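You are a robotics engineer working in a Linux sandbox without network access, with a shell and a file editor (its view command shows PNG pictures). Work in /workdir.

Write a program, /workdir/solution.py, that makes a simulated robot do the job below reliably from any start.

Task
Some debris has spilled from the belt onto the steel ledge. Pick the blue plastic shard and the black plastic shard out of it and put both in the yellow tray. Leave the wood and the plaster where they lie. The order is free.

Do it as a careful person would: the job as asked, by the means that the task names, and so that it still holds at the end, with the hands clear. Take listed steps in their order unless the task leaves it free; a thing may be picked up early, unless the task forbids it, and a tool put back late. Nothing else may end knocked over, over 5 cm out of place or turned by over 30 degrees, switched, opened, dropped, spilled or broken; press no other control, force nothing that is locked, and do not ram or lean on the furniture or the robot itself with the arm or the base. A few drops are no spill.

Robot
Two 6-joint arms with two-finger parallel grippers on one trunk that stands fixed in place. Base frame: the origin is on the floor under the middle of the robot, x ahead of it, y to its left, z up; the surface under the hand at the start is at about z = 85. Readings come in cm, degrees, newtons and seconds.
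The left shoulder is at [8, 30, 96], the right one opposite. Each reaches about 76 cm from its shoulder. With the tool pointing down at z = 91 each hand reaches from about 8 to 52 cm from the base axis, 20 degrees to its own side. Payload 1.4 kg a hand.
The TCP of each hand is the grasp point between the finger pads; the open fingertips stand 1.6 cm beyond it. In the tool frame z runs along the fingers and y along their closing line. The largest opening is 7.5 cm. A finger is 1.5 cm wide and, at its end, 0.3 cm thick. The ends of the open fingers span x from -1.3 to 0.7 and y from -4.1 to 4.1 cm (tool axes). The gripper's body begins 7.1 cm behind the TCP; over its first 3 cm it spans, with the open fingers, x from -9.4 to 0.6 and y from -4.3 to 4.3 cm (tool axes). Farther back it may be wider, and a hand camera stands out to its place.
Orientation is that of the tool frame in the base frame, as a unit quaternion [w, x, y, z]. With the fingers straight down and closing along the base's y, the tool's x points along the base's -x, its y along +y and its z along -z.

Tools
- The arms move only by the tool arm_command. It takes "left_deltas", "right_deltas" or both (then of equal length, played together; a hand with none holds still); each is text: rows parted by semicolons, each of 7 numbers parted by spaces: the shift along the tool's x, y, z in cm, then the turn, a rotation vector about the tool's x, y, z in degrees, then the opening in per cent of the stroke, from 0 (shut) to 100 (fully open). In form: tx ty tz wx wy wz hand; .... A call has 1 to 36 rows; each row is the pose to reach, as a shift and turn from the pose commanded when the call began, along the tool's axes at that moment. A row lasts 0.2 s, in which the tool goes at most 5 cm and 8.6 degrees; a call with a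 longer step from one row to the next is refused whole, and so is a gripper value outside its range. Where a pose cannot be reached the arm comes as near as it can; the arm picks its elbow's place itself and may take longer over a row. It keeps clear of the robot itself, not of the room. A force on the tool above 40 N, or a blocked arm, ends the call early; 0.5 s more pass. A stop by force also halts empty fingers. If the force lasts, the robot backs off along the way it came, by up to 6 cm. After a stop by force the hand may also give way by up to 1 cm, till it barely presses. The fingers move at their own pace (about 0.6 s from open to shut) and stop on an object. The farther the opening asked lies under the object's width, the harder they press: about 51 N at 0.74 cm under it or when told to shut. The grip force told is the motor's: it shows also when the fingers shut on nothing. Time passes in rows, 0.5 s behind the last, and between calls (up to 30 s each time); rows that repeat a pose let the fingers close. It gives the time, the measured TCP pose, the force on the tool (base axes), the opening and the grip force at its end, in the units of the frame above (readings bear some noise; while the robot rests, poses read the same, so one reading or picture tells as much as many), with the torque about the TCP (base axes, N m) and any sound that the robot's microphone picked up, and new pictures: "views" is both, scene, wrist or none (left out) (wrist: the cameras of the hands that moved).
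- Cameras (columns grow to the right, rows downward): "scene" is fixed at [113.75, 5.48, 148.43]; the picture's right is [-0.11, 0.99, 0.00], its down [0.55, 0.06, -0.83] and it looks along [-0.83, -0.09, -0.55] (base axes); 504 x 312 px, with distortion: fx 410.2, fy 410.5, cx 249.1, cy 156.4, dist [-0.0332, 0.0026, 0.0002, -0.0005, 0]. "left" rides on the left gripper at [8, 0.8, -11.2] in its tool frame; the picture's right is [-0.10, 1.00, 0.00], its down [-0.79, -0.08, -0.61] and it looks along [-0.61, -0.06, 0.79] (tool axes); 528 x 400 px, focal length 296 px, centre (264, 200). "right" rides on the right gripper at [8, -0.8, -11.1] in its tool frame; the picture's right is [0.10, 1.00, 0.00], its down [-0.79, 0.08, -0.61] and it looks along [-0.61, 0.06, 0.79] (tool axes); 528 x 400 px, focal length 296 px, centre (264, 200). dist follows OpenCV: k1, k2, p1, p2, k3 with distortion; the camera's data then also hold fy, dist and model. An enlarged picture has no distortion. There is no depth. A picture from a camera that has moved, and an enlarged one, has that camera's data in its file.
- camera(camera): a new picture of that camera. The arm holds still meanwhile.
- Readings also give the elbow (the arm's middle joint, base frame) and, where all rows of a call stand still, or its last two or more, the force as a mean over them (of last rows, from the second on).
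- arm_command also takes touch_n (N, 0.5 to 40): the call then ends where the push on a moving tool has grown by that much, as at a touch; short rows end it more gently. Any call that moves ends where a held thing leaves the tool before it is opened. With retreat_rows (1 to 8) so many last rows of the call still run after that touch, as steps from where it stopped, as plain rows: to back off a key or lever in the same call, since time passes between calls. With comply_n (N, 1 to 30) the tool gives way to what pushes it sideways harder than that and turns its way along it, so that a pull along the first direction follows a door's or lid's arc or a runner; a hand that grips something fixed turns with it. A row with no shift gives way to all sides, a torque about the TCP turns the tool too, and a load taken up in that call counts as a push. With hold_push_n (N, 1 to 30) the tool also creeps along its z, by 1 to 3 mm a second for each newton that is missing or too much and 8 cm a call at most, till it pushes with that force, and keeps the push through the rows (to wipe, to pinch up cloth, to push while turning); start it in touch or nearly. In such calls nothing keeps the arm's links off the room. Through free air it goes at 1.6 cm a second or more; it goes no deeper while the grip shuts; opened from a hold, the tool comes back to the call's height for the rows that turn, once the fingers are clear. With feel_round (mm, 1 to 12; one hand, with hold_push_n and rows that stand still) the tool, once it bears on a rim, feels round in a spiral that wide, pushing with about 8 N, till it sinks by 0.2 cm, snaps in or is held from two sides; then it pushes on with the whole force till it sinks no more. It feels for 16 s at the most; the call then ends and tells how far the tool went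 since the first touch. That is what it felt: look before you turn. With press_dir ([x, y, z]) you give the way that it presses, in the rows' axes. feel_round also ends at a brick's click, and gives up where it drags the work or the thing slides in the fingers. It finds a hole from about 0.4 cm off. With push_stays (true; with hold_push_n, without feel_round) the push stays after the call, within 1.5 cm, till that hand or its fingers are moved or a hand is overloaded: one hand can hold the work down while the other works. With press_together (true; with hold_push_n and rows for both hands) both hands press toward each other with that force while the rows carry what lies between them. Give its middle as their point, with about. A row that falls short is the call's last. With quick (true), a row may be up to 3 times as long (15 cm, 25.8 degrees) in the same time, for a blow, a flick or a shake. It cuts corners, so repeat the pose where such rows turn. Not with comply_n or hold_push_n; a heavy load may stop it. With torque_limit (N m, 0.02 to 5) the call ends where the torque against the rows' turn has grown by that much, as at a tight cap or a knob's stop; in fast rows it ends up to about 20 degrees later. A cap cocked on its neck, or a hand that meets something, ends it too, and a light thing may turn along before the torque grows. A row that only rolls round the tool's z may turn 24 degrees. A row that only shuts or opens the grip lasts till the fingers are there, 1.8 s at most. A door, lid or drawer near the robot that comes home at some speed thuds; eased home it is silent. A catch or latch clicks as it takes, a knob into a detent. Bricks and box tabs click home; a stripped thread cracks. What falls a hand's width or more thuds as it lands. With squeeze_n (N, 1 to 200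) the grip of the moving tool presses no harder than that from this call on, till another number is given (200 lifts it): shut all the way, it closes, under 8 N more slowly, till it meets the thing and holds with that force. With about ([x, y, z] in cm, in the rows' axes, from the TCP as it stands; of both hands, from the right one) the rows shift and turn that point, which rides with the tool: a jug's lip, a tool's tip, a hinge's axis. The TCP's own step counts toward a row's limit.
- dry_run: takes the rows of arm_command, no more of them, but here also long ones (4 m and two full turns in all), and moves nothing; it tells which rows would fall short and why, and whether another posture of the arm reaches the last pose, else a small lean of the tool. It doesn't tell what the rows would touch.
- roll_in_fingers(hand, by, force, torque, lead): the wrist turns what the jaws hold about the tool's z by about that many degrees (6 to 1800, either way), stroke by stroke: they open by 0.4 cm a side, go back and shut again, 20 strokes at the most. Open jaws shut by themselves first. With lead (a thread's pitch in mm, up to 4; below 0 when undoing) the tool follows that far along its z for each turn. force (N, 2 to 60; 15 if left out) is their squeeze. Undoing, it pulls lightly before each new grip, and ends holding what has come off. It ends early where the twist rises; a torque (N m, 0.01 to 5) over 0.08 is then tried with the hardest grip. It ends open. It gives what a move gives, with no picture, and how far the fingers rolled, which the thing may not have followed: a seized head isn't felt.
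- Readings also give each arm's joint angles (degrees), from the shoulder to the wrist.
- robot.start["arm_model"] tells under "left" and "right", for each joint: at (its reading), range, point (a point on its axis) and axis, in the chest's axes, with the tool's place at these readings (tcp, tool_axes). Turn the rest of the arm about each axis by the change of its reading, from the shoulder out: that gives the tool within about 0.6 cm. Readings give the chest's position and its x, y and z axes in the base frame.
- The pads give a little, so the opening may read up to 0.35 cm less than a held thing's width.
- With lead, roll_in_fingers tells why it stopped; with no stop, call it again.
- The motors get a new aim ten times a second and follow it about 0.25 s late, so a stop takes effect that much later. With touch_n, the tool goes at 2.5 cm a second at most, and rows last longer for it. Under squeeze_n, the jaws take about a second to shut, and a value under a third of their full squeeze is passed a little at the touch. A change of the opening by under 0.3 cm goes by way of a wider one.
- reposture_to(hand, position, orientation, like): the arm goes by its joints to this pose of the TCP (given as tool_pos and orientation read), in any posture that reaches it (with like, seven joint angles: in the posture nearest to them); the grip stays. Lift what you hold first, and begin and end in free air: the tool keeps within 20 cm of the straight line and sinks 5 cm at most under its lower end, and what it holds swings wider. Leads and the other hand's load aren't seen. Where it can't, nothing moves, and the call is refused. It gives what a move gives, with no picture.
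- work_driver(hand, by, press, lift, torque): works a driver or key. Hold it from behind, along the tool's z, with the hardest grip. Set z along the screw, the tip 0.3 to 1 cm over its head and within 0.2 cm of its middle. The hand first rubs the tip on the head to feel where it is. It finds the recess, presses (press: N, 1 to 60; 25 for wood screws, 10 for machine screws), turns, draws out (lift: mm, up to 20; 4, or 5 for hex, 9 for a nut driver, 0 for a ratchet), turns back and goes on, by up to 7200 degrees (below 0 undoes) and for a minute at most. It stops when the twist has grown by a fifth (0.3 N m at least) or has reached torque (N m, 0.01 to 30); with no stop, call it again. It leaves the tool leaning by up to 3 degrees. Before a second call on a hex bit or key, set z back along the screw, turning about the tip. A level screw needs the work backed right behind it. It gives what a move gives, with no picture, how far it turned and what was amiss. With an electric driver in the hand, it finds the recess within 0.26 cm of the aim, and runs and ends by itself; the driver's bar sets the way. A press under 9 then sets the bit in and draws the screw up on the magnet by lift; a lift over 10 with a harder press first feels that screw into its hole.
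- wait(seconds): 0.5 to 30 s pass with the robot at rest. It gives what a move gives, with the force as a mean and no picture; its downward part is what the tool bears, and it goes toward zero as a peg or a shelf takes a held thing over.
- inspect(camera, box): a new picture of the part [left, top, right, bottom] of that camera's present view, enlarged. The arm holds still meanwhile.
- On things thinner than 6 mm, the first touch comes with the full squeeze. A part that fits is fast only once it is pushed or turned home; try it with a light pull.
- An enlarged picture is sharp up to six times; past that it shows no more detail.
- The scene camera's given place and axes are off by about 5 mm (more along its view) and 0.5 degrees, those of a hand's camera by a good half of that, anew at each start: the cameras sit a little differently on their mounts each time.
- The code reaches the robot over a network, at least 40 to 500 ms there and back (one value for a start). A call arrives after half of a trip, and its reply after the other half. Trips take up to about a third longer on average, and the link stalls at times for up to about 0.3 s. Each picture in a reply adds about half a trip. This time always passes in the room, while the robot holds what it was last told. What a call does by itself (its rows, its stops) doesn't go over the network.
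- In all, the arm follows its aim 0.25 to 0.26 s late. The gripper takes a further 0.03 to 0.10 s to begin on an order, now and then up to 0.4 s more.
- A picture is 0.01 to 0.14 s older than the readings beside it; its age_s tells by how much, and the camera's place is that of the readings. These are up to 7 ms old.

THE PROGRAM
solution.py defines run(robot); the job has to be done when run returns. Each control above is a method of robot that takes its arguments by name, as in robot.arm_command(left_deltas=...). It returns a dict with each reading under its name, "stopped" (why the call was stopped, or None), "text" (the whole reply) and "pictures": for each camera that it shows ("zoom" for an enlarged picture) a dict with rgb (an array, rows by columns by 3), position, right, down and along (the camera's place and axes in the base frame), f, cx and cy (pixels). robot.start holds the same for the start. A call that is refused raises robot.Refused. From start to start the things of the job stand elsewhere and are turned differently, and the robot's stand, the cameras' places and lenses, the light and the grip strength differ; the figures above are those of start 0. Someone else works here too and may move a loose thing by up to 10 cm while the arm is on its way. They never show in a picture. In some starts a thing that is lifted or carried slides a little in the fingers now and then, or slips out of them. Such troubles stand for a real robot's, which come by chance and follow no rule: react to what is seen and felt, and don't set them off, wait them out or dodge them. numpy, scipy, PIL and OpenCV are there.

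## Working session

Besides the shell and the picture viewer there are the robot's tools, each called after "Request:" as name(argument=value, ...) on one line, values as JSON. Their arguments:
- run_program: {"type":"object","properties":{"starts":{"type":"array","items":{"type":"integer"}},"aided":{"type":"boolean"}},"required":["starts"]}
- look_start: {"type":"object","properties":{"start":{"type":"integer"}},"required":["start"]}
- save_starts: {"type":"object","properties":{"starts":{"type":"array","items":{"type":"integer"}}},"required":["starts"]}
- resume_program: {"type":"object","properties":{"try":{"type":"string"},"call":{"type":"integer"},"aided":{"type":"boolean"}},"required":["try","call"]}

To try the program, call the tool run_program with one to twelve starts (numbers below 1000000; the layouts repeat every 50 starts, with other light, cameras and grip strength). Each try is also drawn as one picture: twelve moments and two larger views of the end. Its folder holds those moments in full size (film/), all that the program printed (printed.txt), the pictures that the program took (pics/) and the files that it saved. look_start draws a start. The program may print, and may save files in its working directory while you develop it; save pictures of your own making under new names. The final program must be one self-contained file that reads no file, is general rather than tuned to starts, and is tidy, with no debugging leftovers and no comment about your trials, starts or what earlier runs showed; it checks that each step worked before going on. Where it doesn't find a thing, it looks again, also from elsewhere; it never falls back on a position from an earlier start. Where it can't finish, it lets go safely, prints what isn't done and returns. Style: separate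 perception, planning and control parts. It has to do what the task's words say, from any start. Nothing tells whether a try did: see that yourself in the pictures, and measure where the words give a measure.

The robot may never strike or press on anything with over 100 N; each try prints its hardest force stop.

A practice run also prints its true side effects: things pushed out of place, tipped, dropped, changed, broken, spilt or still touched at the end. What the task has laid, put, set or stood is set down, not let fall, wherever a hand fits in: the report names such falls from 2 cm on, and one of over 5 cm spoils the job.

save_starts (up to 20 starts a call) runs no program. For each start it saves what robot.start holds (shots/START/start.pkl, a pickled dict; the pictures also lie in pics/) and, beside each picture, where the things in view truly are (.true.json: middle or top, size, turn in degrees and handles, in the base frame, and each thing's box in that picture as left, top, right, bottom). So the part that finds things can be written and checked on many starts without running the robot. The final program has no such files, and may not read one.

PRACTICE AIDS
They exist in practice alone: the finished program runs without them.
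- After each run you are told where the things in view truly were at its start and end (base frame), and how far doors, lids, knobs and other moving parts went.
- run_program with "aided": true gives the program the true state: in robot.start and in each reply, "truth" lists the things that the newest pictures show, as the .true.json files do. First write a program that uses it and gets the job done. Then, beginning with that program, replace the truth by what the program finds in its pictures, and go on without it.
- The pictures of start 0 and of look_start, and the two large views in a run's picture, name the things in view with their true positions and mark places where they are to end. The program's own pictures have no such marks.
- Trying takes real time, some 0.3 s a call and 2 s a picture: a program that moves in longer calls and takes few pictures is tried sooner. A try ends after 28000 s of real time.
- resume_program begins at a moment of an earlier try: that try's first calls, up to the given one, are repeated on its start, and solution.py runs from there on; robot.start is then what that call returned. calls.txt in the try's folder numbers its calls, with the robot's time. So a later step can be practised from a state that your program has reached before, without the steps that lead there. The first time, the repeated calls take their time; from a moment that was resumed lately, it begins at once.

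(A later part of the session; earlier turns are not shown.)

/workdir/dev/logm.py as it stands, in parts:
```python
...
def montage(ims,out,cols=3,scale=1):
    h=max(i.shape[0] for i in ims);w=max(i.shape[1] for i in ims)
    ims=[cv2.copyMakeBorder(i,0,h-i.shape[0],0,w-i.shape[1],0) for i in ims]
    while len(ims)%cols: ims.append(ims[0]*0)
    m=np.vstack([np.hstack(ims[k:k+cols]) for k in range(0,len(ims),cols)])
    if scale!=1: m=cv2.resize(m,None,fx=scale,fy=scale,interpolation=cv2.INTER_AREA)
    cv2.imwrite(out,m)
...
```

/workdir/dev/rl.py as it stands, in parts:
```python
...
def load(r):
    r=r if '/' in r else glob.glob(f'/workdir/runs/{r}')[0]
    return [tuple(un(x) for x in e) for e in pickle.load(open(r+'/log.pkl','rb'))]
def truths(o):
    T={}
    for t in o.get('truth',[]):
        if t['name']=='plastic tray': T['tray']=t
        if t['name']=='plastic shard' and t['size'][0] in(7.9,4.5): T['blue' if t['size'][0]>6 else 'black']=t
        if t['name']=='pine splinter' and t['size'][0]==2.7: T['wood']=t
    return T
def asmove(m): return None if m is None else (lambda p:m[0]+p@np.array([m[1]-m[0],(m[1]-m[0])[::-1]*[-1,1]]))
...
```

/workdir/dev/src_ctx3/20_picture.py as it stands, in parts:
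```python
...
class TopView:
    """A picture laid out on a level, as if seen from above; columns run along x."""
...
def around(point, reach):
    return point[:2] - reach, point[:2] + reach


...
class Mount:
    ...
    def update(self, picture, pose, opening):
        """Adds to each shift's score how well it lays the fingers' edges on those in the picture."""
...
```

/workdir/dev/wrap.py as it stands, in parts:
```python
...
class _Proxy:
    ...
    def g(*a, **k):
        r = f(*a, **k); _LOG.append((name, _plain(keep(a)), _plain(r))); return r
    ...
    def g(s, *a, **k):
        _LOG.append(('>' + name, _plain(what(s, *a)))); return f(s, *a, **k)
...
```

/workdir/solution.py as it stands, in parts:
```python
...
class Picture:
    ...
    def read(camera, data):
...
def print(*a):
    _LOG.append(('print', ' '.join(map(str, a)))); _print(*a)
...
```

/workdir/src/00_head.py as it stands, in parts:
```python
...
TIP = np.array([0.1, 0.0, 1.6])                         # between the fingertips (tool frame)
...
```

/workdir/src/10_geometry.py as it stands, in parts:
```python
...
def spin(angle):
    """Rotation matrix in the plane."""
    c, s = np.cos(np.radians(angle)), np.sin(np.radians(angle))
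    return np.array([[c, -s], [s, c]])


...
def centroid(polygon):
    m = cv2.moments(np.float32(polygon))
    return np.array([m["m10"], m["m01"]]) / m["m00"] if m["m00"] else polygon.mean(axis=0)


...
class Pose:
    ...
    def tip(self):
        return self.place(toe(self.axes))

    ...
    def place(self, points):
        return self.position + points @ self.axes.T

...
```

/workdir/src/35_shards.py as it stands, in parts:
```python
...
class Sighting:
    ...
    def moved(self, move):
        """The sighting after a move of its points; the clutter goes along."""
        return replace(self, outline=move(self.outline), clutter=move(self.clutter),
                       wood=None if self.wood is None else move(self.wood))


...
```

```bash
cd /workdir && cat dev/wrap.py dev/rl.py dev/sum.py dev/ed.py dev/build.sh; ls runs | tail -20; ls runs/014_start12
```

```text
# ---- development logging (not part of the final program)
import pickle as _pickle, time as _time, traceback as _tb
_LOG = []
def _plain(v):
    if hasattr(v, '__dataclass_fields__'): return {'_c': type(v).__name__, **{k: _plain(getattr(v, k)) for k in v.__dataclass_fields__}}
    if isinstance(v, (list, tuple)): return [_plain(x) for x in v]
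    if callable(v): return np.array([v(np.array(p, float)) for p in ((0, 0), (1, 0))])
    return v
class _Proxy:
    def __init__(s, r): s._r = r; s.start = r.start; s.Refused = r.Refused; s.n = 0; _LOG.append(('call', 'start', {}, dict(r.start), 0))
    def __getattr__(s, n):
        import inspect
        def f(**k):
            o = getattr(s._r, n)(**k); s.n += 1
            where = '<'.join(fr.function for fr in inspect.stack(0)[2:6] if fr.function not in ('g', 'run'))
            _LOG.append(('call', where, k, dict(o), s.n)); return o
        return f
def _spy(name, keep=lambda a: a):
    f = globals()[name]
    def g(*a, **k):
        r = f(*a, **k); _LOG.append((name, _plain(keep(a)), _plain(r))); return r
    globals()[name] = g
for _n in ('refind', 'study'): _spy(_n)
_spy('best_supported')
def _spym(cls, name, what):
    f = getattr(cls, name)
    def g(s, *a, **k):
        _LOG.append(('>' + name, _plain(what(s, *a)))); return f(s, *a, **k)
    setattr(cls, name, g)
_spym(Job, 'home_in', lambda s, arm, shard, grasp: [arm.hand, shard, grasp, s.eyes.tracker.state.copy()])
_spym(Arm, 'hop', lambda s, t, r: [t, s.pose])
_spym(Arm, 'play', lambda s, aims: [s.hand, aims[-1], s.chain.error.copy()])
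_spym(Arm, 'grip', lambda s, *a: [s.pose])
_run = run
_print = print
def print(*a):
    _LOG.append(('print', ' '.join(map(str, a)))); _print(*a)
_f0 = Job.free_hands
def _fh(s):
    s.bad = getattr(s, 'bad', 0) + 1; _f0(s)
    if s.bad > 5: raise RuntimeError('dev: too many setbacks')
Job.free_hands = _fh
def run(robot):
    t = _time.process_time()
    try: _run(_Proxy(robot))
    except Exception: print(_tb.format_exc())
    _LOG.append(('cpu', _time.process_time() - t))
    _pickle.dump(_LOG, open('log.pkl', 'wb'))
# read a run log:  rl.py RUN [from to]
exec(''.join(open(f).read() for f in sorted(__import__('glob').glob('/workdir/src/[0-4]*.py'))))
import sys,pickle,glob,json,time
sys.path.insert(0,'/workdir/dev'); from logm import montage
np.set_printoptions(suppress=True,linewidth=200,legacy='1.25')
C={'Pose':Pose,'Picture':Picture,'Sighting':Sighting,'Kind':Kind,'Landing':Landing,'Tray':Tray}
def un(v):
    if isinstance(v,dict) and '_c' in v: return C[v['_c']](**{k:un(x) for k,x in v.items() if k!='_c'}) if v['_c'] in C else v
    if isinstance(v,list): return [un(x) for x in v]
    return v
def load(r):
    r=r if '/' in r else glob.glob(f'/workdir/runs/{r}')[0]
    return [tuple(un(x) for x in e) for e in pickle.load(open(r+'/log.pkl','rb'))]
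def truths(o):
    T={}
    for t in o.get('truth',[]):
        if t['name']=='plastic tray': T['tray']=t
        if t['name']=='plastic shard' and t['size'][0] in(7.9,4.5): T['blue' if t['size'][0]>6 else 'black']=t
        if t['name']=='pine splinter' and t['size'][0]==2.7: T['wood']=t
    return T
def asmove(m): return None if m is None else (lambda p:m[0]+p@np.array([m[1]-m[0],(m[1]-m[0])[::-1]*[-1,1]]))
def drawn(p,sh,move=None):
    im=p.rgb[...,::-1].copy(); im=np.uint8(np.clip(im*1.25,0,255))
    cv2.drawContours(im,[c[:,None] for c in contours(p.hidden)],-1,(0,200,200),1)
    if sh is not None:
        if move is not None: sh=sh.moved(move)
        for poly,z,col in((sh.outline,sh.kind.thickness,(0,255,0)),(sh.wood,sh.kind.thickness+.2,(0,0,255))):
            if poly is not None: cv2.polylines(im,[np.int32(p.project(at_height(poly,sh.level+z)).round())],True,col,1)
        for q in p.project(at_height(sh.clutter,sh.level+.3)): cv2.circle(im,np.int32(q),1,(255,0,255))
    return im
_seen={}
def changed(o):
    s=''
    for k,t in truths(o).items():
        v=f"{k}{t['centre']}{t['yaw']:.0f}"+(f" tilt{t['tilt']}" if t.get('tilt') else '')
        if _seen.get(k)!=v: s+=' '+v; _seen[k]=v
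    return s
if __name__=='__main__':
    L=load(sys.argv[1]); lo,hi=(map(int,sys.argv[2:4]) if len(sys.argv)>3 and sys.argv[2][0]!='-' else (0,9999)); n=0; ims=[]; ch={h:Chain(L[0][3],h) for h in SIDES}
    for e in L:
        if e[0]=='call': n=e[4]
        if not lo<=n<=hi: 
            if e[0]=='>play': h,aim,err=e[1]
            continue
        if e[0]=='>play': h,aim,err=e[1]
        elif e[0]=='call' and n and '-q' not in sys.argv or e[0]=='call' and n and (e[3].get('stopped') or 'grip' in e[1] or 'set_fingers<set_down' in e[1]):
            o=e[3]
            if 'left_width' not in o: continue
            ch[h].error=err; r=tool_reading(o,h); P=ch[h].true_pose(r,joint_reading(o,h)[ch[h].live])
            print(n,f"{o['clock']:.0f}s",e[1][:28],h[0],'tip',P.tip.round(2),'lag',(r.tip-aim.tip).round(2),turn_vector(r.axes@aim.axes.T).round(1),'w',o[h+'_width'],'F',o[h+'_force'][2],o['stopped'] or '','OOR' if 'out of reach' in o['text'] else '',changed(o))
        elif e[0]=='study':
            sh=e[2]; print('   study',sh.kind.colour,None if sh is None else (sh.middle.round(2),np.round(extent(sh.outline),1),round(sh.doubt,1),sh.wood is not None)); ims.append(drawn(e[1][0],sh)); ims.append(drawn(e[1][1],sh)); cv2.putText(ims[-1],str(n),(5,20),0,.7,(0,0,255),2)
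        elif e[0]=='refind':
            p,sh=e[1]; m=asmove(e[2]); print('   refind',None if m is None else ((m(sh.middle)-sh.middle).round(2),round(np.degrees(np.arctan2(*(e[2][1]-e[2][0])[::-1])),1))); ims.append(drawn(p,sh,m)); cv2.putText(ims[-1],str(n),(5,20),0,.7,(0,0,255),2)
        elif e[0]=='>home_in': g=e[1][2]; print('   GRASP',g.pose.tip.round(2),f"y{np.degrees(np.arctan2(-g.pose.axes[0,1],g.pose.axes[1,1])):.0f}p{np.degrees(np.arcsin(-g.pose.axes[2,0])):.0f}",'op',g.opening,'' if g.slide is None else f'SLIDE{g.slide.round(1)}','cost',round(g.cost,1),'state',e[1][3].round(1)[[0,1,2,9,10,11,12,13,14,15,16,17,18,19,20]])
        elif e[0]=='best_supported': print('   leads',[p.round(1) for p in e[2]],len(e[1][0]))
        elif e[0] in('print','cpu'): print('  ',e)
    if ims: montage(ims[:12],'/workdir/dev/m1.png',3)
# one-paragraph summary of runs: sum.py PREFIX
__name__='x'; exec(open('/workdir/dev/rl.py').read())
for r in sorted(glob.glob(f'/workdir/runs/{sys.argv[1]}*')):
    try: L=load(r)
    except Exception as e: print(r,e); continue
    out=[]; n=0; T0={}; T={}; touches=0
    for e in L:
        if e[0]=='call':
            n=e[4]; o=e[3]; T.update(truths(o)); [T0.setdefault(k,v) for k,v in T.items()]
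            if 'set_fingers<grip' in e[1]: out.append(f"w{o[h+'_width']}")
            if 'rest<track' in e[1]: out.append('.')
            if o.get('stopped'): out.append(f"STOP@{n}")
        elif e[0]=='>play': h=e[1][0]
        elif e[0]=='>home_in':
            sh,g=e[1][1:3]; out.append(f" |{n} {h[0]} {'slide' if g.slide is not None else 'wood' if sh.wood is not None else sh.kind.colour} y{np.degrees(np.arctan2(-g.pose.axes[0,1],g.pose.axes[1,1])):.0f}p{np.degrees(np.arcsin(-g.pose.axes[2,0])):.0f}c{g.cost:.0f}")
        elif e[0]=='best_supported': out.append('S')
        elif e[0]=='print' and 'lies in the tray' not in e[1]: out.append(f' [{n}: {e[1][-300:]}]')
        elif e[0]=='cpu': out.append(f' calls {n} cpu {e[1]:.0f}')
    for k in('wood','tray'):
        if k in T: out.append(f" {k} {np.linalg.norm(np.subtract(T[k]['centre'],T0[k]['centre'])[:2]):.1f}cm {(T[k]['yaw']-T0[k]['yaw']+180)%360-180:.0f}deg")
    print(r.split('/')[-1],''.join(out))
def sub(f,a,b):
    f='/workdir/src/'+f
    s=open(f).read(); assert s.count(a)==1,(f,s.count(a),a); open(f,'w').write(s.replace(a,b))
def between(f,a,b,new):
    f='/workdir/src/'+f
    s=open(f).read(); i=s.index(a); j=s.index(b,i) if b else len(s); open(f,'w').write(s[:i]+new+s[j:])
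#!/bin/bash
cd /workdir; cat src/*.py > solution.py
[ "$1" = final ] || cat dev/wrap.py >> solution.py
python3 -c "import ast;ast.parse(open('solution.py').read())" && wc -l solution.py
008_start8
009_start10
010_start56
010_start57
010_start60
010_start63
010_start67
011_start10
012_start10
013_start10
013_start15
013_start16
013_start18
013_start8
014_start0
014_start12
014_start15
014_start16
014_start18
014_start5
calls.txt
film
film.png
log.pkl
pics
printed.txt
solution.py
```

```bash
cd /workdir && python3 dev/rl.py 014_start12 66 82; python3 dev/sum.py 014
```

```text
66 187s rest<track<home_in l tip [55.72 23.8  89.2 ] lag [0.06 0.09 0.4 ] [-0.2 -0.5  0.1] w 2.67 F 2.0    blue[57.0, 24.1, 85.1]-167 tray[50.0, 0.5, 88.7]89 black[48.0, 0.7, 85.8]-111 wood[55.0, 23.8, 85.5]-175
   refind (array([-0.12,  0.17]), -0.2)
67 191s glide<hop l tip [55.38 24.01 87.19] lag [-0.08  0.22 -0.11] [-0.2  0.3 -0.1] w 2.67 F 1.5   
68 192s rest<track<home_in l tip [55.38 24.01 87.19] lag [-0.08  0.22 -0.11] [-0.2  0.3 -0.1] w 2.67 F 0.6   
   refind (array([-0.01, -0.01]), -0.3)
69 195s glide<hop l tip [55.41 23.82 86.78] lag [-0.2   0.15 -0.52] [-0.   1.  -0.3] w 2.67 F 0.7   
70 197s glide<shift<lower l tip [55.35 23.81 85.65] lag [-0.26  0.14 -0.56] [-0.   1.  -0.3] w 2.67 F 1.0   
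71 198s glide<shift<lower l tip [55.41 23.8  85.51] lag [-0.19  0.13 -0.35] [-0.   0.8 -0.4] w 2.67 F 1.7    blue[57.0, 24.1, 85.2]-167
72 199s glide<shift<lower l tip [55.43 23.81 85.49] lag [-0.17  0.14 -0.02] [-0.   0.8 -0.4] w 2.67 F 2.1   
73 200s rest<track<home_in l tip [55.43 23.8  85.49] lag [-0.17  0.13 -0.02] [-0.   0.8 -0.4] w 2.67 F 2.4   
   refind (array([-0.17, -0.02]), 0.1)
74 211s set_fingers<grip l tip [55.57 23.74 85.48] lag [-0.03  0.08 -0.03] [-0.1  0.1 -0.1] w 1.37 F 0.7    blue[56.9, 24.5, 85.1]-166 wood[55.0, 23.7, 85.6]176 tilt4
75 214s glide<hop l tip [51.53 23.06 87.18] lag [0.09 1.15 0.98] [0.  0.9 0.5] w 0.01 F 0.6 stopped in row 13 (left hand): the held thing left the tool; the commanded pose is now the measured one   wood[49.9, 26.5, 85.2]-86
   ('print', 'blue shard: a move was stopped: stopped in row 13 (left hand): the held thing left the tool; the commanded pose is now the measured one')
   ('print', 'left hand: the fingers hold nothing')
76 216s glide<shift<lift l tip [51.49 23.07 90.85] lag [-0.04  0.01 -0.33] [-0.   0.3 -0.1] w 0.01 F -1.6   
77 218s follow<go<look_from l tip [56.09 23.77 93.67] lag [-0.01 -0.13  0.48] [ 0.1 -1.   0.2] w 0.57 F -0.9   
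78 219s rest<look_from<examine l tip [56.09 23.77 93.67] lag [-0.01 -0.13  0.48] [ 0.1 -1.   0.2] w 0.57 F -2.2   
   study blue (array([57.76, 24.44]), array([7.6, 3.4]), 0.4, False)
   GRASP [57.76 24.47 85.  ] y-0p16 op 5.2  cost 9.1 state [50.2  0.6 89.   1.2  0.3  0.7  0.2  0.1 -0.1  0.3 -0.3  2.2 -0.   0.   0.3]
80 231s follow<go<home_in l tip [57.83 24.39 88.99] lag [ 0.08 -0.09  0.49] [ 0.2 -0.8  0.2] w 5.23 F -1.6   
81 232s rest<track<home_in l tip [57.83 24.39 88.99] lag [ 0.08 -0.09  0.49] [ 0.2 -0.8  0.2] w 5.23 F -1.6   
   refind (array([ 0.28, -0.15]), -0.1)
82 236s glide<hop l tip [57.71 24.65 86.23] lag [-0.27  0.24 -0.78] [0.3 1.1 0. ] w 5.23 F 1.4   
014_start0 SS |17 r black y30p24c4....w1.58 |50 l slide y60p-0c10... |65 l wood y-40p16c6...w1.27 |87 l blue y114p-0c3...w3.32 calls 115 cpu 63 wood 1.8cm -5deg tray 0.0cm 0deg
014_start12 SS |17 r black y36p24c4...w1.59 |46 l slide y-75p40c13... |64 l wood y15p16c12...w1.37STOP@75 [75: blue shard: a move was stopped: stopped in row 13 (left hand): the held thing left the tool; the commanded pose is now the measured one] [75: left hand: the fingers hold nothing] |79 l blue y-0p16c9...w3.17 calls 107 cpu 76 wood 5.7cm 88deg tray 0.0cm 0deg
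014_start15 SS |17 r black y-0p24c3...w1.57 |49 l slide y105p-25c9... |67 l slide y90p-18c6... |85 l wood y45p8c3...w1.37 |106 l blue y42p-0c2...w3.27 calls 140 cpu 76 wood 0.5cm 9deg tray 0.0cm 0deg
014_start16 SS |17 r slide y15p24c7... |35 r slide y-0p16c6... |50 r black y-42p8c1...w1.62 |78 l slide y-0p30c12.... |102 l slide y-0p30c11... |118 l slide y-15p24c8... |134 l wood y100p-0c3...w1.36 |154 l blue y90p-0c2...w3.37 calls 184 cpu 135 wood 1.9cm 2deg tray 0.1cm 0deg
014_start18 SS |17 r slide y30p40c11... |34 r slide y15p30c8... |53 r slide y-0p24c7... |68 r slide y-0p24c7... |86 l wood y95p-18c11...w1.38 |106 l blue y84p-10c5...w2.99STOP@118 [118: blue shard: a move was stopped: stopped in row 4 (left hand): the held thing left the tool; the commanded pose is now the measured one] [119: left hand: the fingers hold nothing] |122 l slide y-90p40c9... |141 l blue y84p-0c2...w3.18 |167 r black y-42p16c5...w1.6 calls 196 cpu 122 wood 2.6cm -11deg tray 0.0cm 0deg
014_start5 SS |17 r black y-24p-0c0...w1.63 |45 l slide y-30p24c30.... |73 l slide y-15p24c8... |91 l wood y45p8c8....w1.36 |118 l blue y24p8c3...w3.22 calls 148 cpu 86 wood 0.1cm -5deg tray 0.1cm -1deg
```

```bash
cd /workdir && python3 dev/rl.py 014_start18 104 122
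```

```text
104 280s follow<go<look_from l tip [49.27 19.47 93.74] lag [-0.22  0.15  0.34] [-0.5 -0.   0.5] w 0.5 F -1.2    blue[49.7, 17.9, 85.1]-94 tray[55.3, -4.9, 88.7]-101 black[58.9, -33.6, 85.4]133 wood[46.1, 16.4, 85.2]-111
105 281s rest<look_from<examine l tip [49.27 19.47 93.74] lag [-0.22  0.15  0.34] [-0.5 -0.   0.5] w 0.5 F -1.4   
   study blue (array([50.16, 18.92]), array([7.8, 3.4]), 1.5, False)
   GRASP [50.21 19.98 85.  ] y84p-10 op 5.0  cost 5.4 state [55.5 -4.4 79.6 -1.1  1.2 -0.2  0.1  0.2  0.7  2.1  0.2  0.2  0.4  0.6 -0.3]
107 290s follow<go<home_in l tip [50.06 20.03 89.08] lag [-0.15  0.05  0.57] [-0.3 -0.3 -0.1] w 5.0 F 1.7   
108 291s rest<track<home_in l tip [50.06 20.02 89.09] lag [-0.15  0.04  0.58] [-0.3 -0.3 -0.1] w 5.0 F 0.7   
   refind (array([0.08, 0.2 ]), 0.7)
109 295s glide<hop l tip [50.46 20.31 87.59] lag [0.02 0.16 0.59] [-0.4 -0.7 -0.1] w 5.0 F 1.5   
110 296s rest<track<home_in l tip [50.46 20.31 87.59] lag [0.02 0.16 0.59] [-0.4 -0.7 -0.1] w 5.0 F 0.2   
   refind (array([-0.09, -0.2 ]), -0.3)
111 299s glide<hop l tip [50.21 19.97 87.37] lag [0.04 0.15 0.37] [-0.2 -0.5  0.1] w 5.0 F 0.7   
112 301s glide<shift<lower l tip [50.33 19.95 85.79] lag [0.16 0.13 0.76] [-0.3 -0.8 -0. ] w 5.0 F 1.1   
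113 302s glide<shift<lower l tip [50.34 19.94 85.77] lag [0.17 0.12 1.09] [-0.3 -0.8 -0. ] w 4.99 F 4.2   
114 303s glide<shift<lower l tip [50.34 19.94 85.75] lag [0.17 0.12 1.42] [-0.3 -0.8 -0. ] w 4.99 F 5.5   
115 304s rest<track<home_in l tip [50.34 19.94 85.75] lag [0.17 0.12 1.42] [-0.3 -0.8 -0. ] w 4.99 F 5.8   
   refind (array([-0.09, -0.23]), 0.0)
116 305s glide<shift<put_in_tray l tip [50.36 19.96 85.75] lag [0.19 0.14 2.12] [-0.5 -1.  -0. ] w 5.0 F 8.5   
117 308s set_fingers<grip l tip [50.51 19.86 85.74] lag [0.33 0.05 2.11] [-1.5 -1.5  0.3] w 2.99 F 6.6    blue[50.1, 16.7, 85.2]-88
118 310s glide<shift<lift l tip [50.25 20.   86.12] lag [ 0.08  0.19 -3.62] [-0.7 -0.8  0.3] w 1.6 F 1.8 stopped in row 4 (left hand): the held thing left the tool; the commanded pose is now the measured one   blue[50.3, 16.7, 85.1]-88
   ('print', 'blue shard: a move was stopped: stopped in row 4 (left hand): the held thing left the tool; the commanded pose is now the measured one')
119 311s follow<go<free_hands l tip [49.98 20.1  88.35] lag [-0.37  0.17 -0.9 ] [-0.2  1.4  0. ] w 0.0 F -1.8   
   ('print', 'left hand: the fingers hold nothing')
120 317s follow<go<look_from l tip [49.85 20.11 93.84] lag [-0.25  0.11  0.45] [-0.2 -0.1  0.2] w 0.61 F -0.6   
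121 318s rest<look_from<examine l tip [49.85 20.1  93.84] lag [-0.25  0.1   0.45] [-0.2 -0.1  0.2] w 0.61 F 0.6   
   study blue (array([50.85, 17.75]), array([7.6, 3.3]), 1.3, False)
   GRASP [50.78 17.36 85.3 ] y-90p40 op 0.5 SLIDE[0.7 3.8] cost 8.9 state [55.6 -4.5 79.6 -1.   1.2 -0.2  0.2  0.3  0.7  2.1  0.2  0.2  0.5  0.5 -0.3]
```

View /workdir/dev/m1.png

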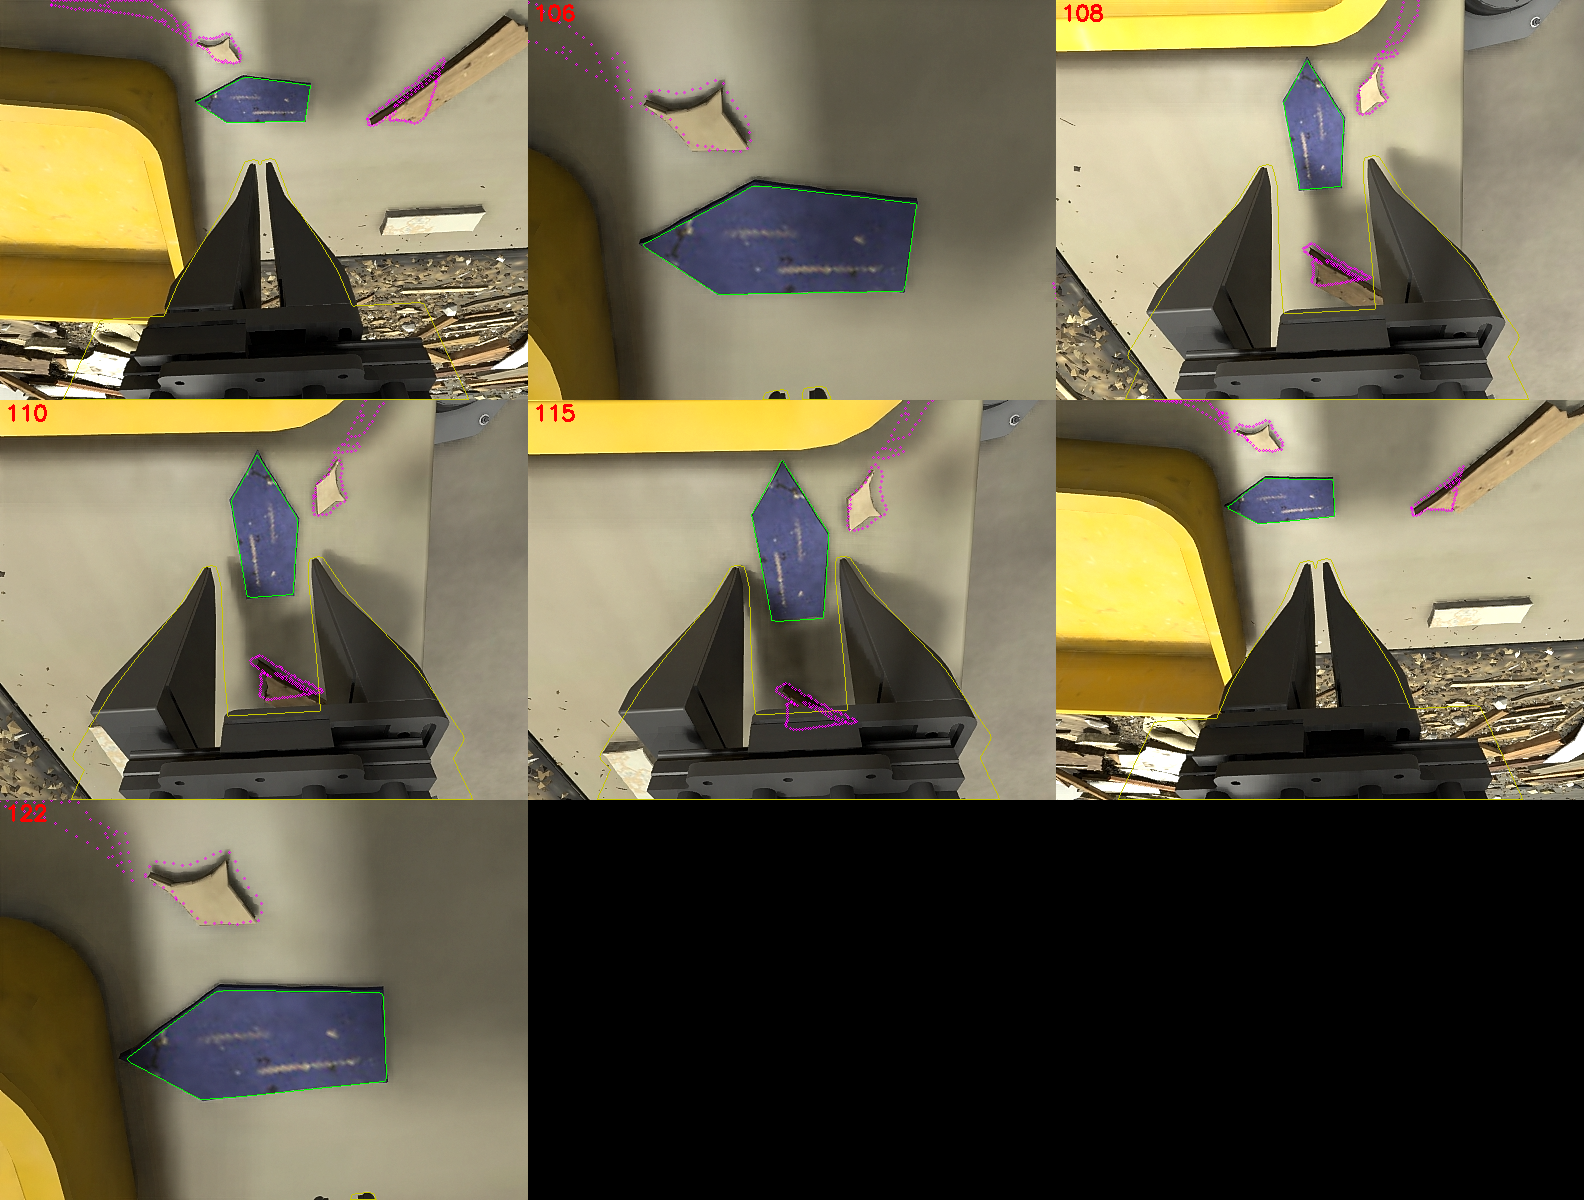

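```bash
cd /workdir && for r in runs/*; do if [ -f $r/printed.txt ]; then n=$(grep -c "left the tool" $r/printed.txt); [ $n -gt 0 ] && echo "$r: $(grep 'left the tool' $r/printed.txt | cut -c1-110)"; fi; done; ls runs | wc -l; python3 dev/sum.py 00 2>/dev/null | cut -c1-400; python3 dev/sum.py 01 2>/dev/null | cut -c1-420 | head -14
```

```text
runs/014_start12: blue shard: a move was stopped: stopped in row 13 (left hand): the held thing left the tool; the commanded pos
runs/014_start18: blue shard: a move was stopped: stopped in row 4 (left hand): the held thing left the tool; the commanded pose
33
/workdir/runs/002_start1 [Errno 2] No such file or directory: '/workdir/runs/002_start1/log.pkl'
003_start1 
004_start14 
004_start2 
004_start4 
004_start8 
005_start1 
006_start14 
006_start2 
006_start8 
/workdir/runs/007_start2 Kind.__init__() missing 1 required positional argument: 'steepest'
/workdir/runs/008_start10 Kind.__init__() missing 1 required positional argument: 'steepest'
/workdir/runs/008_start4 Kind.__init__() missing 1 required positional argument: 'steepest'
/workdir/runs/008_start8 Kind.__init__() missing 1 required positional argument: 'steepest'
/workdir/runs/009_start10 [Errno 2] No such file or directory: '/workdir/runs/009_start10/log.pkl'
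/workdir/runs/010_start56 [Errno 2] No such file or directory: '/workdir/runs/010_start56/log.pkl'
/workdir/runs/010_start57 [Errno 2] No such file or directory: '/workdir/runs/010_start57/log.pkl'
/workdir/runs/010_start60 [Errno 2] No such file or directory: '/workdir/runs/010_start60/log.pkl'
/workdir/runs/010_start63 [Errno 2] No such file or directory: '/workdir/runs/010_start63/log.pkl'
/workdir/runs/010_start67 [Errno 2] No such file or directory: '/workdir/runs/010_start67/log.pkl'
/workdir/runs/011_start10 [Errno 2] No such file or directory: '/workdir/runs/011_start10/log.pkl'
/workdir/runs/012_start10 [Errno 2] No such file or directory: '/workdir/runs/012_start10/log.pkl'
013_start10 SS |17 r black y-24p-0c1...w4.22 |46 l wood y-45p30c4...w1.31 |66 l slide y-0p24c7.... |87 l blue y114p-0c3...w3.25 calls 116 cpu 68 wood 2.6cm 2deg tray 0.0cm 0deg
013_start15 SS |17 r black y-0p24c2...w1.57 |48 l wood y-35p40c13....w0.01 [65: blue shard: the fingers hold nothing] |69 l slide y105p-0c8. [71: blue shard: it is no longer where it was] |74 l slide y105p-0c8. [76: blue shard: it is no longer where it was] |79 l slide y105p-0c8. [81: blue shard: it is no longer where it was] |84 l slide y105p-0c8. [86: blue shard: it is no longer where it was] |89 l slide y105p-0c8.
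013_start16 SS |17 r black y30p24c6.. [21: black shard: it is no longer where it was] |25 r black y30p24c6...w0.0 [41: black shard: the fingers hold nothing] |47 r black y6p24c4...w1.56SS |92 l wood y15p35c29.....w0.0 [117: blue shard: the fingers hold nothing] |121 l blue y-54p40c41.....w0.0 [148: blue shard: the fingers hold nothing] |154 l blue y-36p40c30....w0.02 [174: blue shard: the fingers hold nothing] [181: 
013_start18 SS [20: black shard: it is not to be seen]SS [40: black shard: it is not to be seen]SS [60: black shard: it is not to be seen]SS [80: black shard: it is not to be seen] |84 l wood y95p-0c2... [94: blue shard: the hand did not get to its place] |98 l wood y95p-0c2... [109: blue shard: it is no longer where it was] |113 l wood y95p-0c2... [123: blue shard: it is no longer where it was] |127 l wood y95p-0c1.
013_start8 SS |17 r black y-36p8c1...w1.59 |46 l wood y-25p30c4....w1.37 |70 l blue y114p-0c5...w3.17 calls 100 cpu 43 wood 3.5cm 0deg tray 0.1cm 0deg
014_start0 SS |17 r black y30p24c4....w1.58 |50 l slide y60p-0c10... |65 l wood y-40p16c6...w1.27 |87 l blue y114p-0c3...w3.32 calls 115 cpu 63 wood 1.8cm -5deg tray 0.0cm 0deg
014_start12 SS |17 r black y36p24c4...w1.59 |46 l slide y-75p40c13... |64 l wood y15p16c12...w1.37STOP@75 [75: blue shard: a move was stopped: stopped in row 13 (left hand): the held thing left the tool; the commanded pose is now the measured one] [75: left hand: the fingers hold nothing] |79 l blue y-0p16c9...w3.17 calls 107 cpu 76 wood 5.7cm 88deg tray 0.0cm 0deg
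```

```bash
cd /workdir && python3 dev/rl.py 014_start12 60 80 -q; cat runs/014_start12/calls.txt | sed -n 70,80p | cut -c1-600
```

```text
   study blue (array([57.86, 23.9 ]), array([7.6, 3.3]), 0.2, True)
   GRASP [55.65 23.71 85.3 ] y15p16 op 2.7  cost 11.6 state [50.2  0.5 89.   1.4  0.2  0.6  0.2  0.1 -0.1  0.3 -0.2  2.2 -0.1 -0.   0.3]
   refind (array([-0.12,  0.17]), -0.2)
   refind (array([-0.01, -0.01]), -0.3)
   refind (array([-0.17, -0.02]), 0.1)
74 211s set_fingers<grip l tip [55.57 23.74 85.48] lag [-0.03  0.08 -0.03] [-0.1  0.1 -0.1] w 1.37 F 0.7    blue[56.9, 24.5, 85.1]-166 tray[50.0, 0.5, 88.7]89 black[48.0, 0.7, 85.8]-111 wood[55.0, 23.7, 85.6]176 tilt4
75 214s glide<hop l tip [51.53 23.06 87.18] lag [0.09 1.15 0.98] [0.  0.9 0.5] w 0.01 F 0.6 stopped in row 13 (left hand): the held thing left the tool; the commanded pose is now the measured one   wood[49.9, 26.5, 85.2]-86
   ('print', 'blue shard: a move was stopped: stopped in row 13 (left hand): the held thing left the tool; the commanded pose is now the measured one')
   ('print', 'left hand: the fingers hold nothing')
   study blue (array([57.76, 24.44]), array([7.6, 3.4]), 0.4, False)
   GRASP [57.76 24.47 85.  ] y-0p16 op 5.2  cost 9.1 state [50.2  0.6 89.   1.2  0.3  0.7  0.2  0.1 -0.1  0.3 -0.3  2.2 -0.   0.   0.3]
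70 196.9 s arm_command
71 198.1 s arm_command
72 199.2 s arm_command
73 200.2 s arm_command
74 210.6 s arm_command
75 213.8 s arm_command
76 215.9 s arm_command
77 218.2 s arm_command
78 219.2 s arm_command
79 220.6 s inspect
80 231.0 s arm_command
```

```bash
cd /workdir && tail -40 runs/012_start10/solution.py; ls dev; python3 - <<'E'
import json,glob
for s in (0,12,18):
    f=glob.glob(f'shots/{s}/pics/*scene.true.json')[0]
    for t in json.load(open(f)) if isinstance(json.load(open(f)),list) else json.load(open(f))['things']:
        print(s,{k:v for k,v in t.items() if k in('name','centre','size','yaw')})
E
```

```text
import numpy as np
from scipy.spatial.transform import Rotation
def run(robot):
    h='left'; o=robot.start
    def R(o):
        w,x,y,z=o[h+'_orientation']; return Rotation.from_quat([x,y,z,w]).as_matrix()
    A=R(o)
    def mv(d,op,n=3,**k):
        dd=A.T@np.array(d,float)
        rows=[np.r_[dd*s,0,0,0,op/7.5*100] for s in np.r_[np.linspace(0,1,n+1)[1:],1]]
        o=robot.arm_command(left_deltas=';'.join(' '.join(f'{v:.3f}' for v in r) for r in rows),**k)
        tip=np.array(o[h+'_tool_pos'])+R(o)@[0.65,0,1.6]
        b=[(t['centre'],t['yaw'],t.get('tilt')) for t in o.get('truth',[]) if t['name']=='plastic shard' and t['size'][0]>6]
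        print(d,op,tip.round(2),'F',o[h+'_force'],(o['stopped'] or '')[30:60],*b[0])
        return o
    mv([0,0,3],5.07); mv([0,0,0],1.8)
    mv([0,0,-3.5],1.8,7)
    mv([-2,2,0],1.8,8); mv([-3,0,0],1.8,8); mv([0,0,3.5],1.8); mv([0,0,0],0)
    mv([0,0,-4],0,7)
    mv([-2,2,0],0,8); mv([-3,0,0],0,8); mv([0,3,0],0,8); mv([3,0,0],0,8); mv([0,0,4],0)
a1.py
a2.py
a3.py
ba.py
build.sh
ed.py
errs.pkl
exp_grip.py
explib.py
kin.py
lib.py
logm.py
m1.png
m2.png
mkset.py
montage.py
rect.py
rl.py
rows.pkl
set
src_ctx2
src_ctx3
sum.py
t1.py
t10.py
t11.py
t12.py
t13.py
t14.py
t15.py
t16.py
t17.py
t2.py
t3.py
t4.py
t5.py
t6.py
t7.py
t8.py
t9.py
tips.pkl
wrap.py
0 {'name': 'plastic shard', 'centre': [49.5, 23.1, 85.1], 'size': [7.9, 3.5, 0.3], 'yaw': -48.0}
0 {'name': 'plastic tray', 'centre': [48.2, 0.7, 88.7], 'size': [33.0, 24.0, 7.5], 'yaw': 84.0}
0 {'name': 'plastic shard', 'centre': [61.4, -23.4, 85.4], 'size': [4.5, 1.8, 0.9], 'yaw': -145.0}
0 {'name': 'chipboard chip', 'centre': [45.0, -30.8, 85.4], 'size': [3.9, 2.0, 0.9], 'yaw': -90.0}
0 {'name': 'pine stick', 'centre': [44.0, 36.0, 85.4], 'size': [11.3, 2.6, 0.9], 'yaw': -50.0}
0 {'name': 'pine splinter', 'centre': [50.6, 21.3, 85.5], 'size': [2.7, 1.7, 0.4], 'yaw': -55.0}
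0 {'name': 'plywood chip', 'centre': [59.0, -33.9, 85.6], 'size': [7.5, 1.4, 1.2], 'yaw': -90.0}
0 {'name': 'small plasterboard piece', 'centre': [59.0, 39.0, 85.4], 'size': [9.1, 3.0, 0.9], 'yaw': -90.0}
0 {'name': 'pine splinter', 'centre': [74.9, 45.7, 85.2], 'size': [11.6, 1.0, 0.5], 'yaw': -90.0}
0 {'name': 'weathered offcut', 'centre': [78.9, -21.8, 85.7], 'size': [18.9, 12.6, 1.5], 'yaw': -136.0}
0 {'name': 'chipboard chip', 'centre': [74.8, -53.8, 86.8], 'size': [3.8, 1.5, 0.6], 'yaw': -130.0}
12 {'name': 'plastic shard', 'centre': [54.4, 21.4, 85.1], 'size': [7.9, 3.5, 0.3], 'yaw': -167.0}
12 {'name': 'plastic tray', 'centre': [50.0, 0.5, 88.7], 'size': [33.0, 24.0, 7.5], 'yaw': 89.0}
12 {'name': 'plastic shard', 'centre': [59.8, -34.9, 85.4], 'size': [4.5, 1.8, 0.9], 'yaw': -136.0}
12 {'name': 'pine stick', 'centre': [49.0, 31.0, 85.4], 'size': [11.3, 2.6, 0.9], 'yaw': -50.0}
12 {'name': 'chipboard chip', 'centre': [50.0, -35.8, 85.4], 'size': [3.9, 2.0, 0.9], 'yaw': -90.0}
12 {'name': 'pine splinter', 'centre': [52.3, 21.3, 85.5], 'size': [2.7, 1.7, 0.4], 'yaw': -174.0}
12 {'name': 'plywood chip', 'centre': [64.0, -38.9, 85.6], 'size': [7.5, 1.4, 1.2], 'yaw': -90.0}
12 {'name': 'pine splinter', 'centre': [80.7, 17.8, 85.3], 'size': [8.3, 0.8, 0.6], 'yaw': -48.0}
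12 {'name': 'weathered offcut', 'centre': [83.9, -26.8, 85.7], 'size': [18.9, 12.6, 1.5], 'yaw': -136.0}
12 {'name': 'plaster lump', 'centre': [84.1, -26.0, 86.9], 'size': [2.6, 1.1, 0.8], 'yaw': -62.0}
12 {'name': 'weathered splinter', 'centre': [82.0, -44.3, 86.5], 'size': [8.6, 0.7, 0.6], 'yaw': -117.0}
18 {'name': 'plastic shard', 'centre': [49.2, 18.3, 85.1], 'size': [7.9, 3.5, 0.3], 'yaw': -93.0}
18 {'name': 'plastic tray', 'centre': [55.3, -4.9, 88.7], 'size': [33.0, 24.0, 7.5], 'yaw': -101.0}
18 {'name': 'plastic shard', 'centre': [67.3, -26.9, 85.4], 'size': [4.5, 1.8, 0.9], 'yaw': 135.0}
18 {'name': 'pine stick', 'centre': [49.0, 31.0, 85.4], 'size': [11.3, 2.6, 0.9], 'yaw': -50.0}
18 {'name': 'chipboard chip', 'centre': [50.0, -35.8, 85.4], 'size': [3.9, 2.0, 0.9], 'yaw': -90.0}
18 {'name': 'pine splinter', 'centre': [48.7, 16.3, 85.5], 'size': [2.7, 1.7, 0.4], 'yaw': -100.0}
18 {'name': 'small plasterboard piece', 'centre': [64.0, 34.0, 85.4], 'size': [9.1, 3.0, 0.9], 'yaw': -90.0}
18 {'name': 'plywood chip', 'centre': [64.0, -38.9, 85.6], 'size': [7.5, 1.4, 1.2], 'yaw': -90.0}
18 {'name': 'weathered offcut', 'centre': [83.9, -26.8, 85.7], 'size': [18.9, 12.6, 1.5], 'yaw': -136.0}
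18 {'name': 'weathered splinter', 'centre': [82.0, -44.3, 86.5], 'size': [8.6, 0.7, 0.6], 'yaw': -117.0}
```

```bash
cd /workdir && cat > dev/resume_tail.py <<'E'
class _Replay:
    def __init__(s, r):
        L = [e for e in _pickle.load(open('/workdir/runs/%s/log.pkl' % _RUN, 'rb')) if e[0] == 'call']
        s._r = r; s.start = L[0][3]; s.Refused = r.Refused; s.q = L[1:_N + 1]; s.n = _N
    def __getattr__(s, n):
        def f(**k):
            s.n += not s.q
            if s.n > _END: raise RuntimeError('dev: end')
            return s.q.pop(0)[3] if s.q else getattr(s._r, n)(**k)
        return f
_run2 = run
def run(robot): _run2(_Replay(robot))
E
cat > dev/build.sh <<'E'
#!/bin/bash
# build.sh | build.sh final | build.sh resume RUN N [END]
cd /workdir; cat src/*.py > solution.py
[ "$1" = final ] || cat dev/wrap.py >> solution.py
[ "$1" = resume ] && { echo "_RUN, _N, _END = '$2', $3, ${4:-9999}"; cat dev/resume_tail.py; } >> solution.py
python3 -c "import ast;ast.parse(open('solution.py').read())" && wc -l solution.py
E
cp -r src dev/src_ctx4; diff <(cat src/*.py dev/wrap.py) runs/014_start12/solution.py && echo same; dev/build.sh resume 014_start12 73 77
```

```text
same
1716 solution.py
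```

Request:
resume_program(try="014_start12", call=73, aided=true)

```text
start 12: the program ran to its end; ended at 237 s after 4 calls; force stops 0; side effects: chip batten was pushed out of place; picture: runs/015_start12/film.png
truly, at the start (base frame, cm): plastic shard middle [54.4, 21.4, 85.1], turned -167.0 degrees; plastic tray middle [50.0, 0.5, 88.7], turned 89.0 degrees; plastic shard middle [59.8, -34.9, 85.4], turned -136.0 degrees; pine stick middle [49.0, 31.0, 85.4], turned -50.0 degrees; chipboard chip middle [50.0, -35.8, 85.4], turned -90.0 degrees; pine splinter middle [52.3, 21.3, 85.5], turned -174.0 degrees; plywood chip middle [64.0, -38.9, 85.6], turned -90.0 degrees; pine splinter middle [80.7, 17.8, 85.3], turned -48.0 degrees; weathered offcut middle [83.9, -26.8, 85.7], turned -136.0 degrees; plaster lump middle [84.1, -26.0, 86.9], turned -62.0 degrees; weathered splinter middle [82.0, -44.3, 86.5], turned -117.0 degrees
truly, at the end (base frame, cm): plastic shard middle [56.9, 24.5, 85.1], turned -167.0 degrees; plastic tray middle [50.0, 0.5, 88.7], turned 89.0 degrees; pine splinter middle [52.6, 18.1, 85.2], turned 30.0 degrees; pine stick middle [49.0, 31.0, 85.4], turned -50.0 degrees; small plasterboard piece middle [64.0, 34.0, 85.4], turned -90.0 degrees; chipboard chip middle [50.0, -35.8, 85.4], turned -90.0 degrees; pine splinter middle [80.7, 17.8, 85.3], turned -48.0 degrees; pine splinter middle [80.8, 10.0, 85.3], turned -34.0 degrees; pine splinter middle [79.9, 40.7, 85.2], turned -90.0 degrees; pine splinter middle [86.1, 37.7, 85.3], turned -95.0 degrees; plywood chip middle [64.0, -38.9, 85.6], turned -90.0 degrees; plaster lump middle [86.2, 43.9, 85.6], turned -39.0 degrees; chipboard chip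 middle [90.2, 38.1, 85.2], turned -52.0 degrees; plastic trim piece middle [93.2, 18.8, 86.8], turned -30.0 degrees; weathered splinter middle [83.7, 49.5, 85.3], turned -63.0 degrees; pine lath middle [93.8, 16.6, 85.6], turned -28.0 degrees
blue shard: the fingers hold nothing
Traceback (most recent call last):
  File "solution.py", line 1700, in run
    try: _run(_Proxy(robot))
         ~~~~^^^^^^^^^^^^^^^
  File "solution.py", line 1653, in run
    Job(robot).run()
    ~~~~~~~~~~~~~~^^
  File "solution.py", line 1451, in run
    self.advance(kind)
    ~~~~~~~~~~~~^^^^^^
  File "solution.py", line 1466, in advance
    arm, shard = self.locate(kind)
                 ~~~~~~~~~~~^^^^^^
  File "solution.py", line 1557, in locate
    if (shard := self.examine(arm, kind, place)) is not None:
                 ~~~~~~~~~~~~^^^^^^^^^^^^^^^^^^
  File "solution.py", line 1569, in examine
    zoom = arm.enlarge(picture, circle(shard.middle, kind.length / 2 + 2.5))
  File "solution.py", line 1326, in enlarge
    return self.robot.inspect(camera=self.hand, box=[int(edge) for edge in box.ravel()])
           ~~~~~~~~~~~~~~~~~~^^^^^^^^^^^^^^^^^^^^^^^^^^^^^^^^^^^^^^^^^^^^^^^^^^^^^^^^^^^
  File "solution.py", line 1669, in f
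    o = getattr(s._r, n)(**k); s.n += 1
  File "solution.py", line 1712, in f
    if s.n > _END: raise RuntimeError('dev: end')
                   ^^^^^^^^^^^^^^^^^^^^^^^^^^^^^^
RuntimeError: dev: end
```

```bash
cd /workdir && ls runs | tail -3 && python3 dev/rl.py 015_start12 72 77 && cat > dev/t18.py <<'E'
# wood bites as made: outline seen, finger positions at the grip, outcome
__name__='x'; exec(open('/workdir/dev/rl.py').read())
ims=[]
for r in sorted(sum((glob.glob(f'/workdir/runs/{p}*') for p in sys.argv[1:]),[])):
    try: L=load(r)
    except Exception: continue
    last=None; T={}
    for i,e in enumerate(L):
        if e[0]=='call': T.update(truths(e[3]))
        if e[0]=='study': zoom=e[1][1]; sh0=e[2]
        if e[0]=='>home_in': h=e[1][0]; g=e[1][2]
        if e[0]=='refind' and e[2] is not None: last=(e[1][0],e[1][1].moved(asmove(e[2])))
        if e[0]=='>grip' and last[1].wood is not None:
            P=e[1][0]; pic,sh=last; w0=T['wood']
            o=next(x for x in L[i:] if x[0]=='call')[3]; w1=truths(o).get('wood',w0)
            yaw=np.degrees(np.arctan2(-P.axes[0,1],P.axes[1,1])); pitch=np.degrees(np.arcsin(-P.axes[2,0]))
            pic=replace(pic,hidden=np.zeros_like(pic.hidden))
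            c=centroid(sh0.wood); v=TopView(zoom,around(c,2.2),sh0.top+0.4,0.0125)
            im=np.uint8(np.clip(v.rgb[...,::-1]*1.1,0,255)).copy()
            px=lambda p:np.int32((p-v.corner)/v.step)
            cv2.polylines(im,[px(sh0.wood)],True,(0,0,255),1)
            d=centroid(sh0.wood)-centroid(sh.wood); mid=P.place(TIP)[:2]*0+P.tip[:2]+d
            for s in(1,-1):
                q=np.array([mid+spin(yaw)@[x,s*g.opening/2] for x in(-.55,.55)]); cv2.line(im,px(q[0]),px(q[1]),(0,255,0),3)
            im=im[::-1].copy()
            rel=(yaw-w0['yaw']+90)%180-90
            cv2.putText(im,f"{r.split('/')[-1]} rel{rel:.0f} p{pitch:.0f} c{g.cost:.0f}",(3,18),0,.55,(0,255,255),2)
            cv2.putText(im,f"w{o[h+'_width']} turn{(w1['yaw']-w0['yaw']+180)%360-180:.0f} tilt{w1.get('tilt')}",(3,40),0,.55,(0,255,255),2)
            ims.append(im)
montage(ims[:16],'/workdir/dev/m1.png',4)
E
python3 dev/t18.py 013 014
```

```text
014_start18
014_start5
015_start12
72 199s glide<shift<lower l tip [55.43 23.81 85.49] lag [-0.17  0.14 -0.02] [-0.   0.8 -0.4] w 2.67 F 2.1    blue[57.0, 24.1, 85.2]-167 tray[50.0, 0.5, 88.7]89 black[48.0, 0.7, 85.8]-111 wood[55.0, 23.8, 85.5]-175
73 200s rest<track<home_in l tip [55.43 23.8  85.49] lag [-0.17  0.13 -0.02] [-0.   0.8 -0.4] w 2.67 F 2.4   
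   refind (array([-0.17, -0.02]), 0.1)
74 231s set_fingers<grip l tip [55.61 23.66 85.48] lag [ 0.01 -0.01 -0.03] [-0.2  0.1 -0.1] w 0.07 F 0.9    blue[56.9, 24.5, 85.1]-167 black[48.1, 0.8, 85.8]-111 wood[52.6, 18.1, 85.2]30
   ('print', 'blue shard: the fingers hold nothing')
75 233s glide<shift<lift l tip [55.62 23.7  89.61] lag [0.01 0.03 0.13] [-0.3 -0.4  0. ] w 0.07 F -0.9   
76 235s follow<go<look_from l tip [56.   23.91 92.49] lag [-0.1   0.01 -0.7 ] [0.2 0.8 0.1] w 0.56 F 1.6   
77 236s rest<look_from<examine l tip [56.   23.92 92.48] lag [-0.1   0.02 -0.71] [0.2 0.8 0.2] w 0.56 F 1.0   
   ('print', 'Traceback (most recent call last):\n  File "solution.py", line 1700, in run\n    try: _run(_Proxy(robot))\n         ~~~~^^^^^^^^^^^^^^^\n  File "solution.py", line 1653, in run\n    Job(robot).run()\n    ~~~~~~~~~~~~~~^^\n  File "solution.py", line 1451, in run\n    self.advance(kind)\n    ~~~~~~~~~~~~^^^^^^\n  File "solution.py", line 1466, in advance\n    arm, shard = self.locate(kind)\n                 ~~~~~~~~~~~^^^^^^\n  File "solution.py", line 1557, in locate\n    if (shard := self.examine(arm, kind, place)) is not None:\n                 ~~~~~~~~~~~~^^^^^^^^^^^^^^^^^^\n  File "solution.py", line 1569, in examine\n    zoom = arm.enlarge(picture, circle(shard.middle, kind.length / 2 + 2.5))\n  File "solution.py", line 1326, in enlarge\n    return self.robot.inspect(camera=self.hand, box=[int(edge) for edge in box.ravel()])\n           ~~~~~~~~~~~~~~~~~~^^^^^^^^^^^^^^^^^^^^^^^^^^^^^^^^^^^^^^^^^^^^^^^^^^^^^^^^^^^\n  File "solution.py", line 1669, in f\n    o = getattr(s._r, n)(**k); s.n += 1\n  File "solution.py", line 1712, in f\n    if s.n > _END: raise RuntimeError(\'dev: end\')\n                   ^^^^^^^^^^^^^^^^^^^^^^^^^^^^^^\nRuntimeError: dev: end\n')
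   ('cpu', 56.415898567)
```

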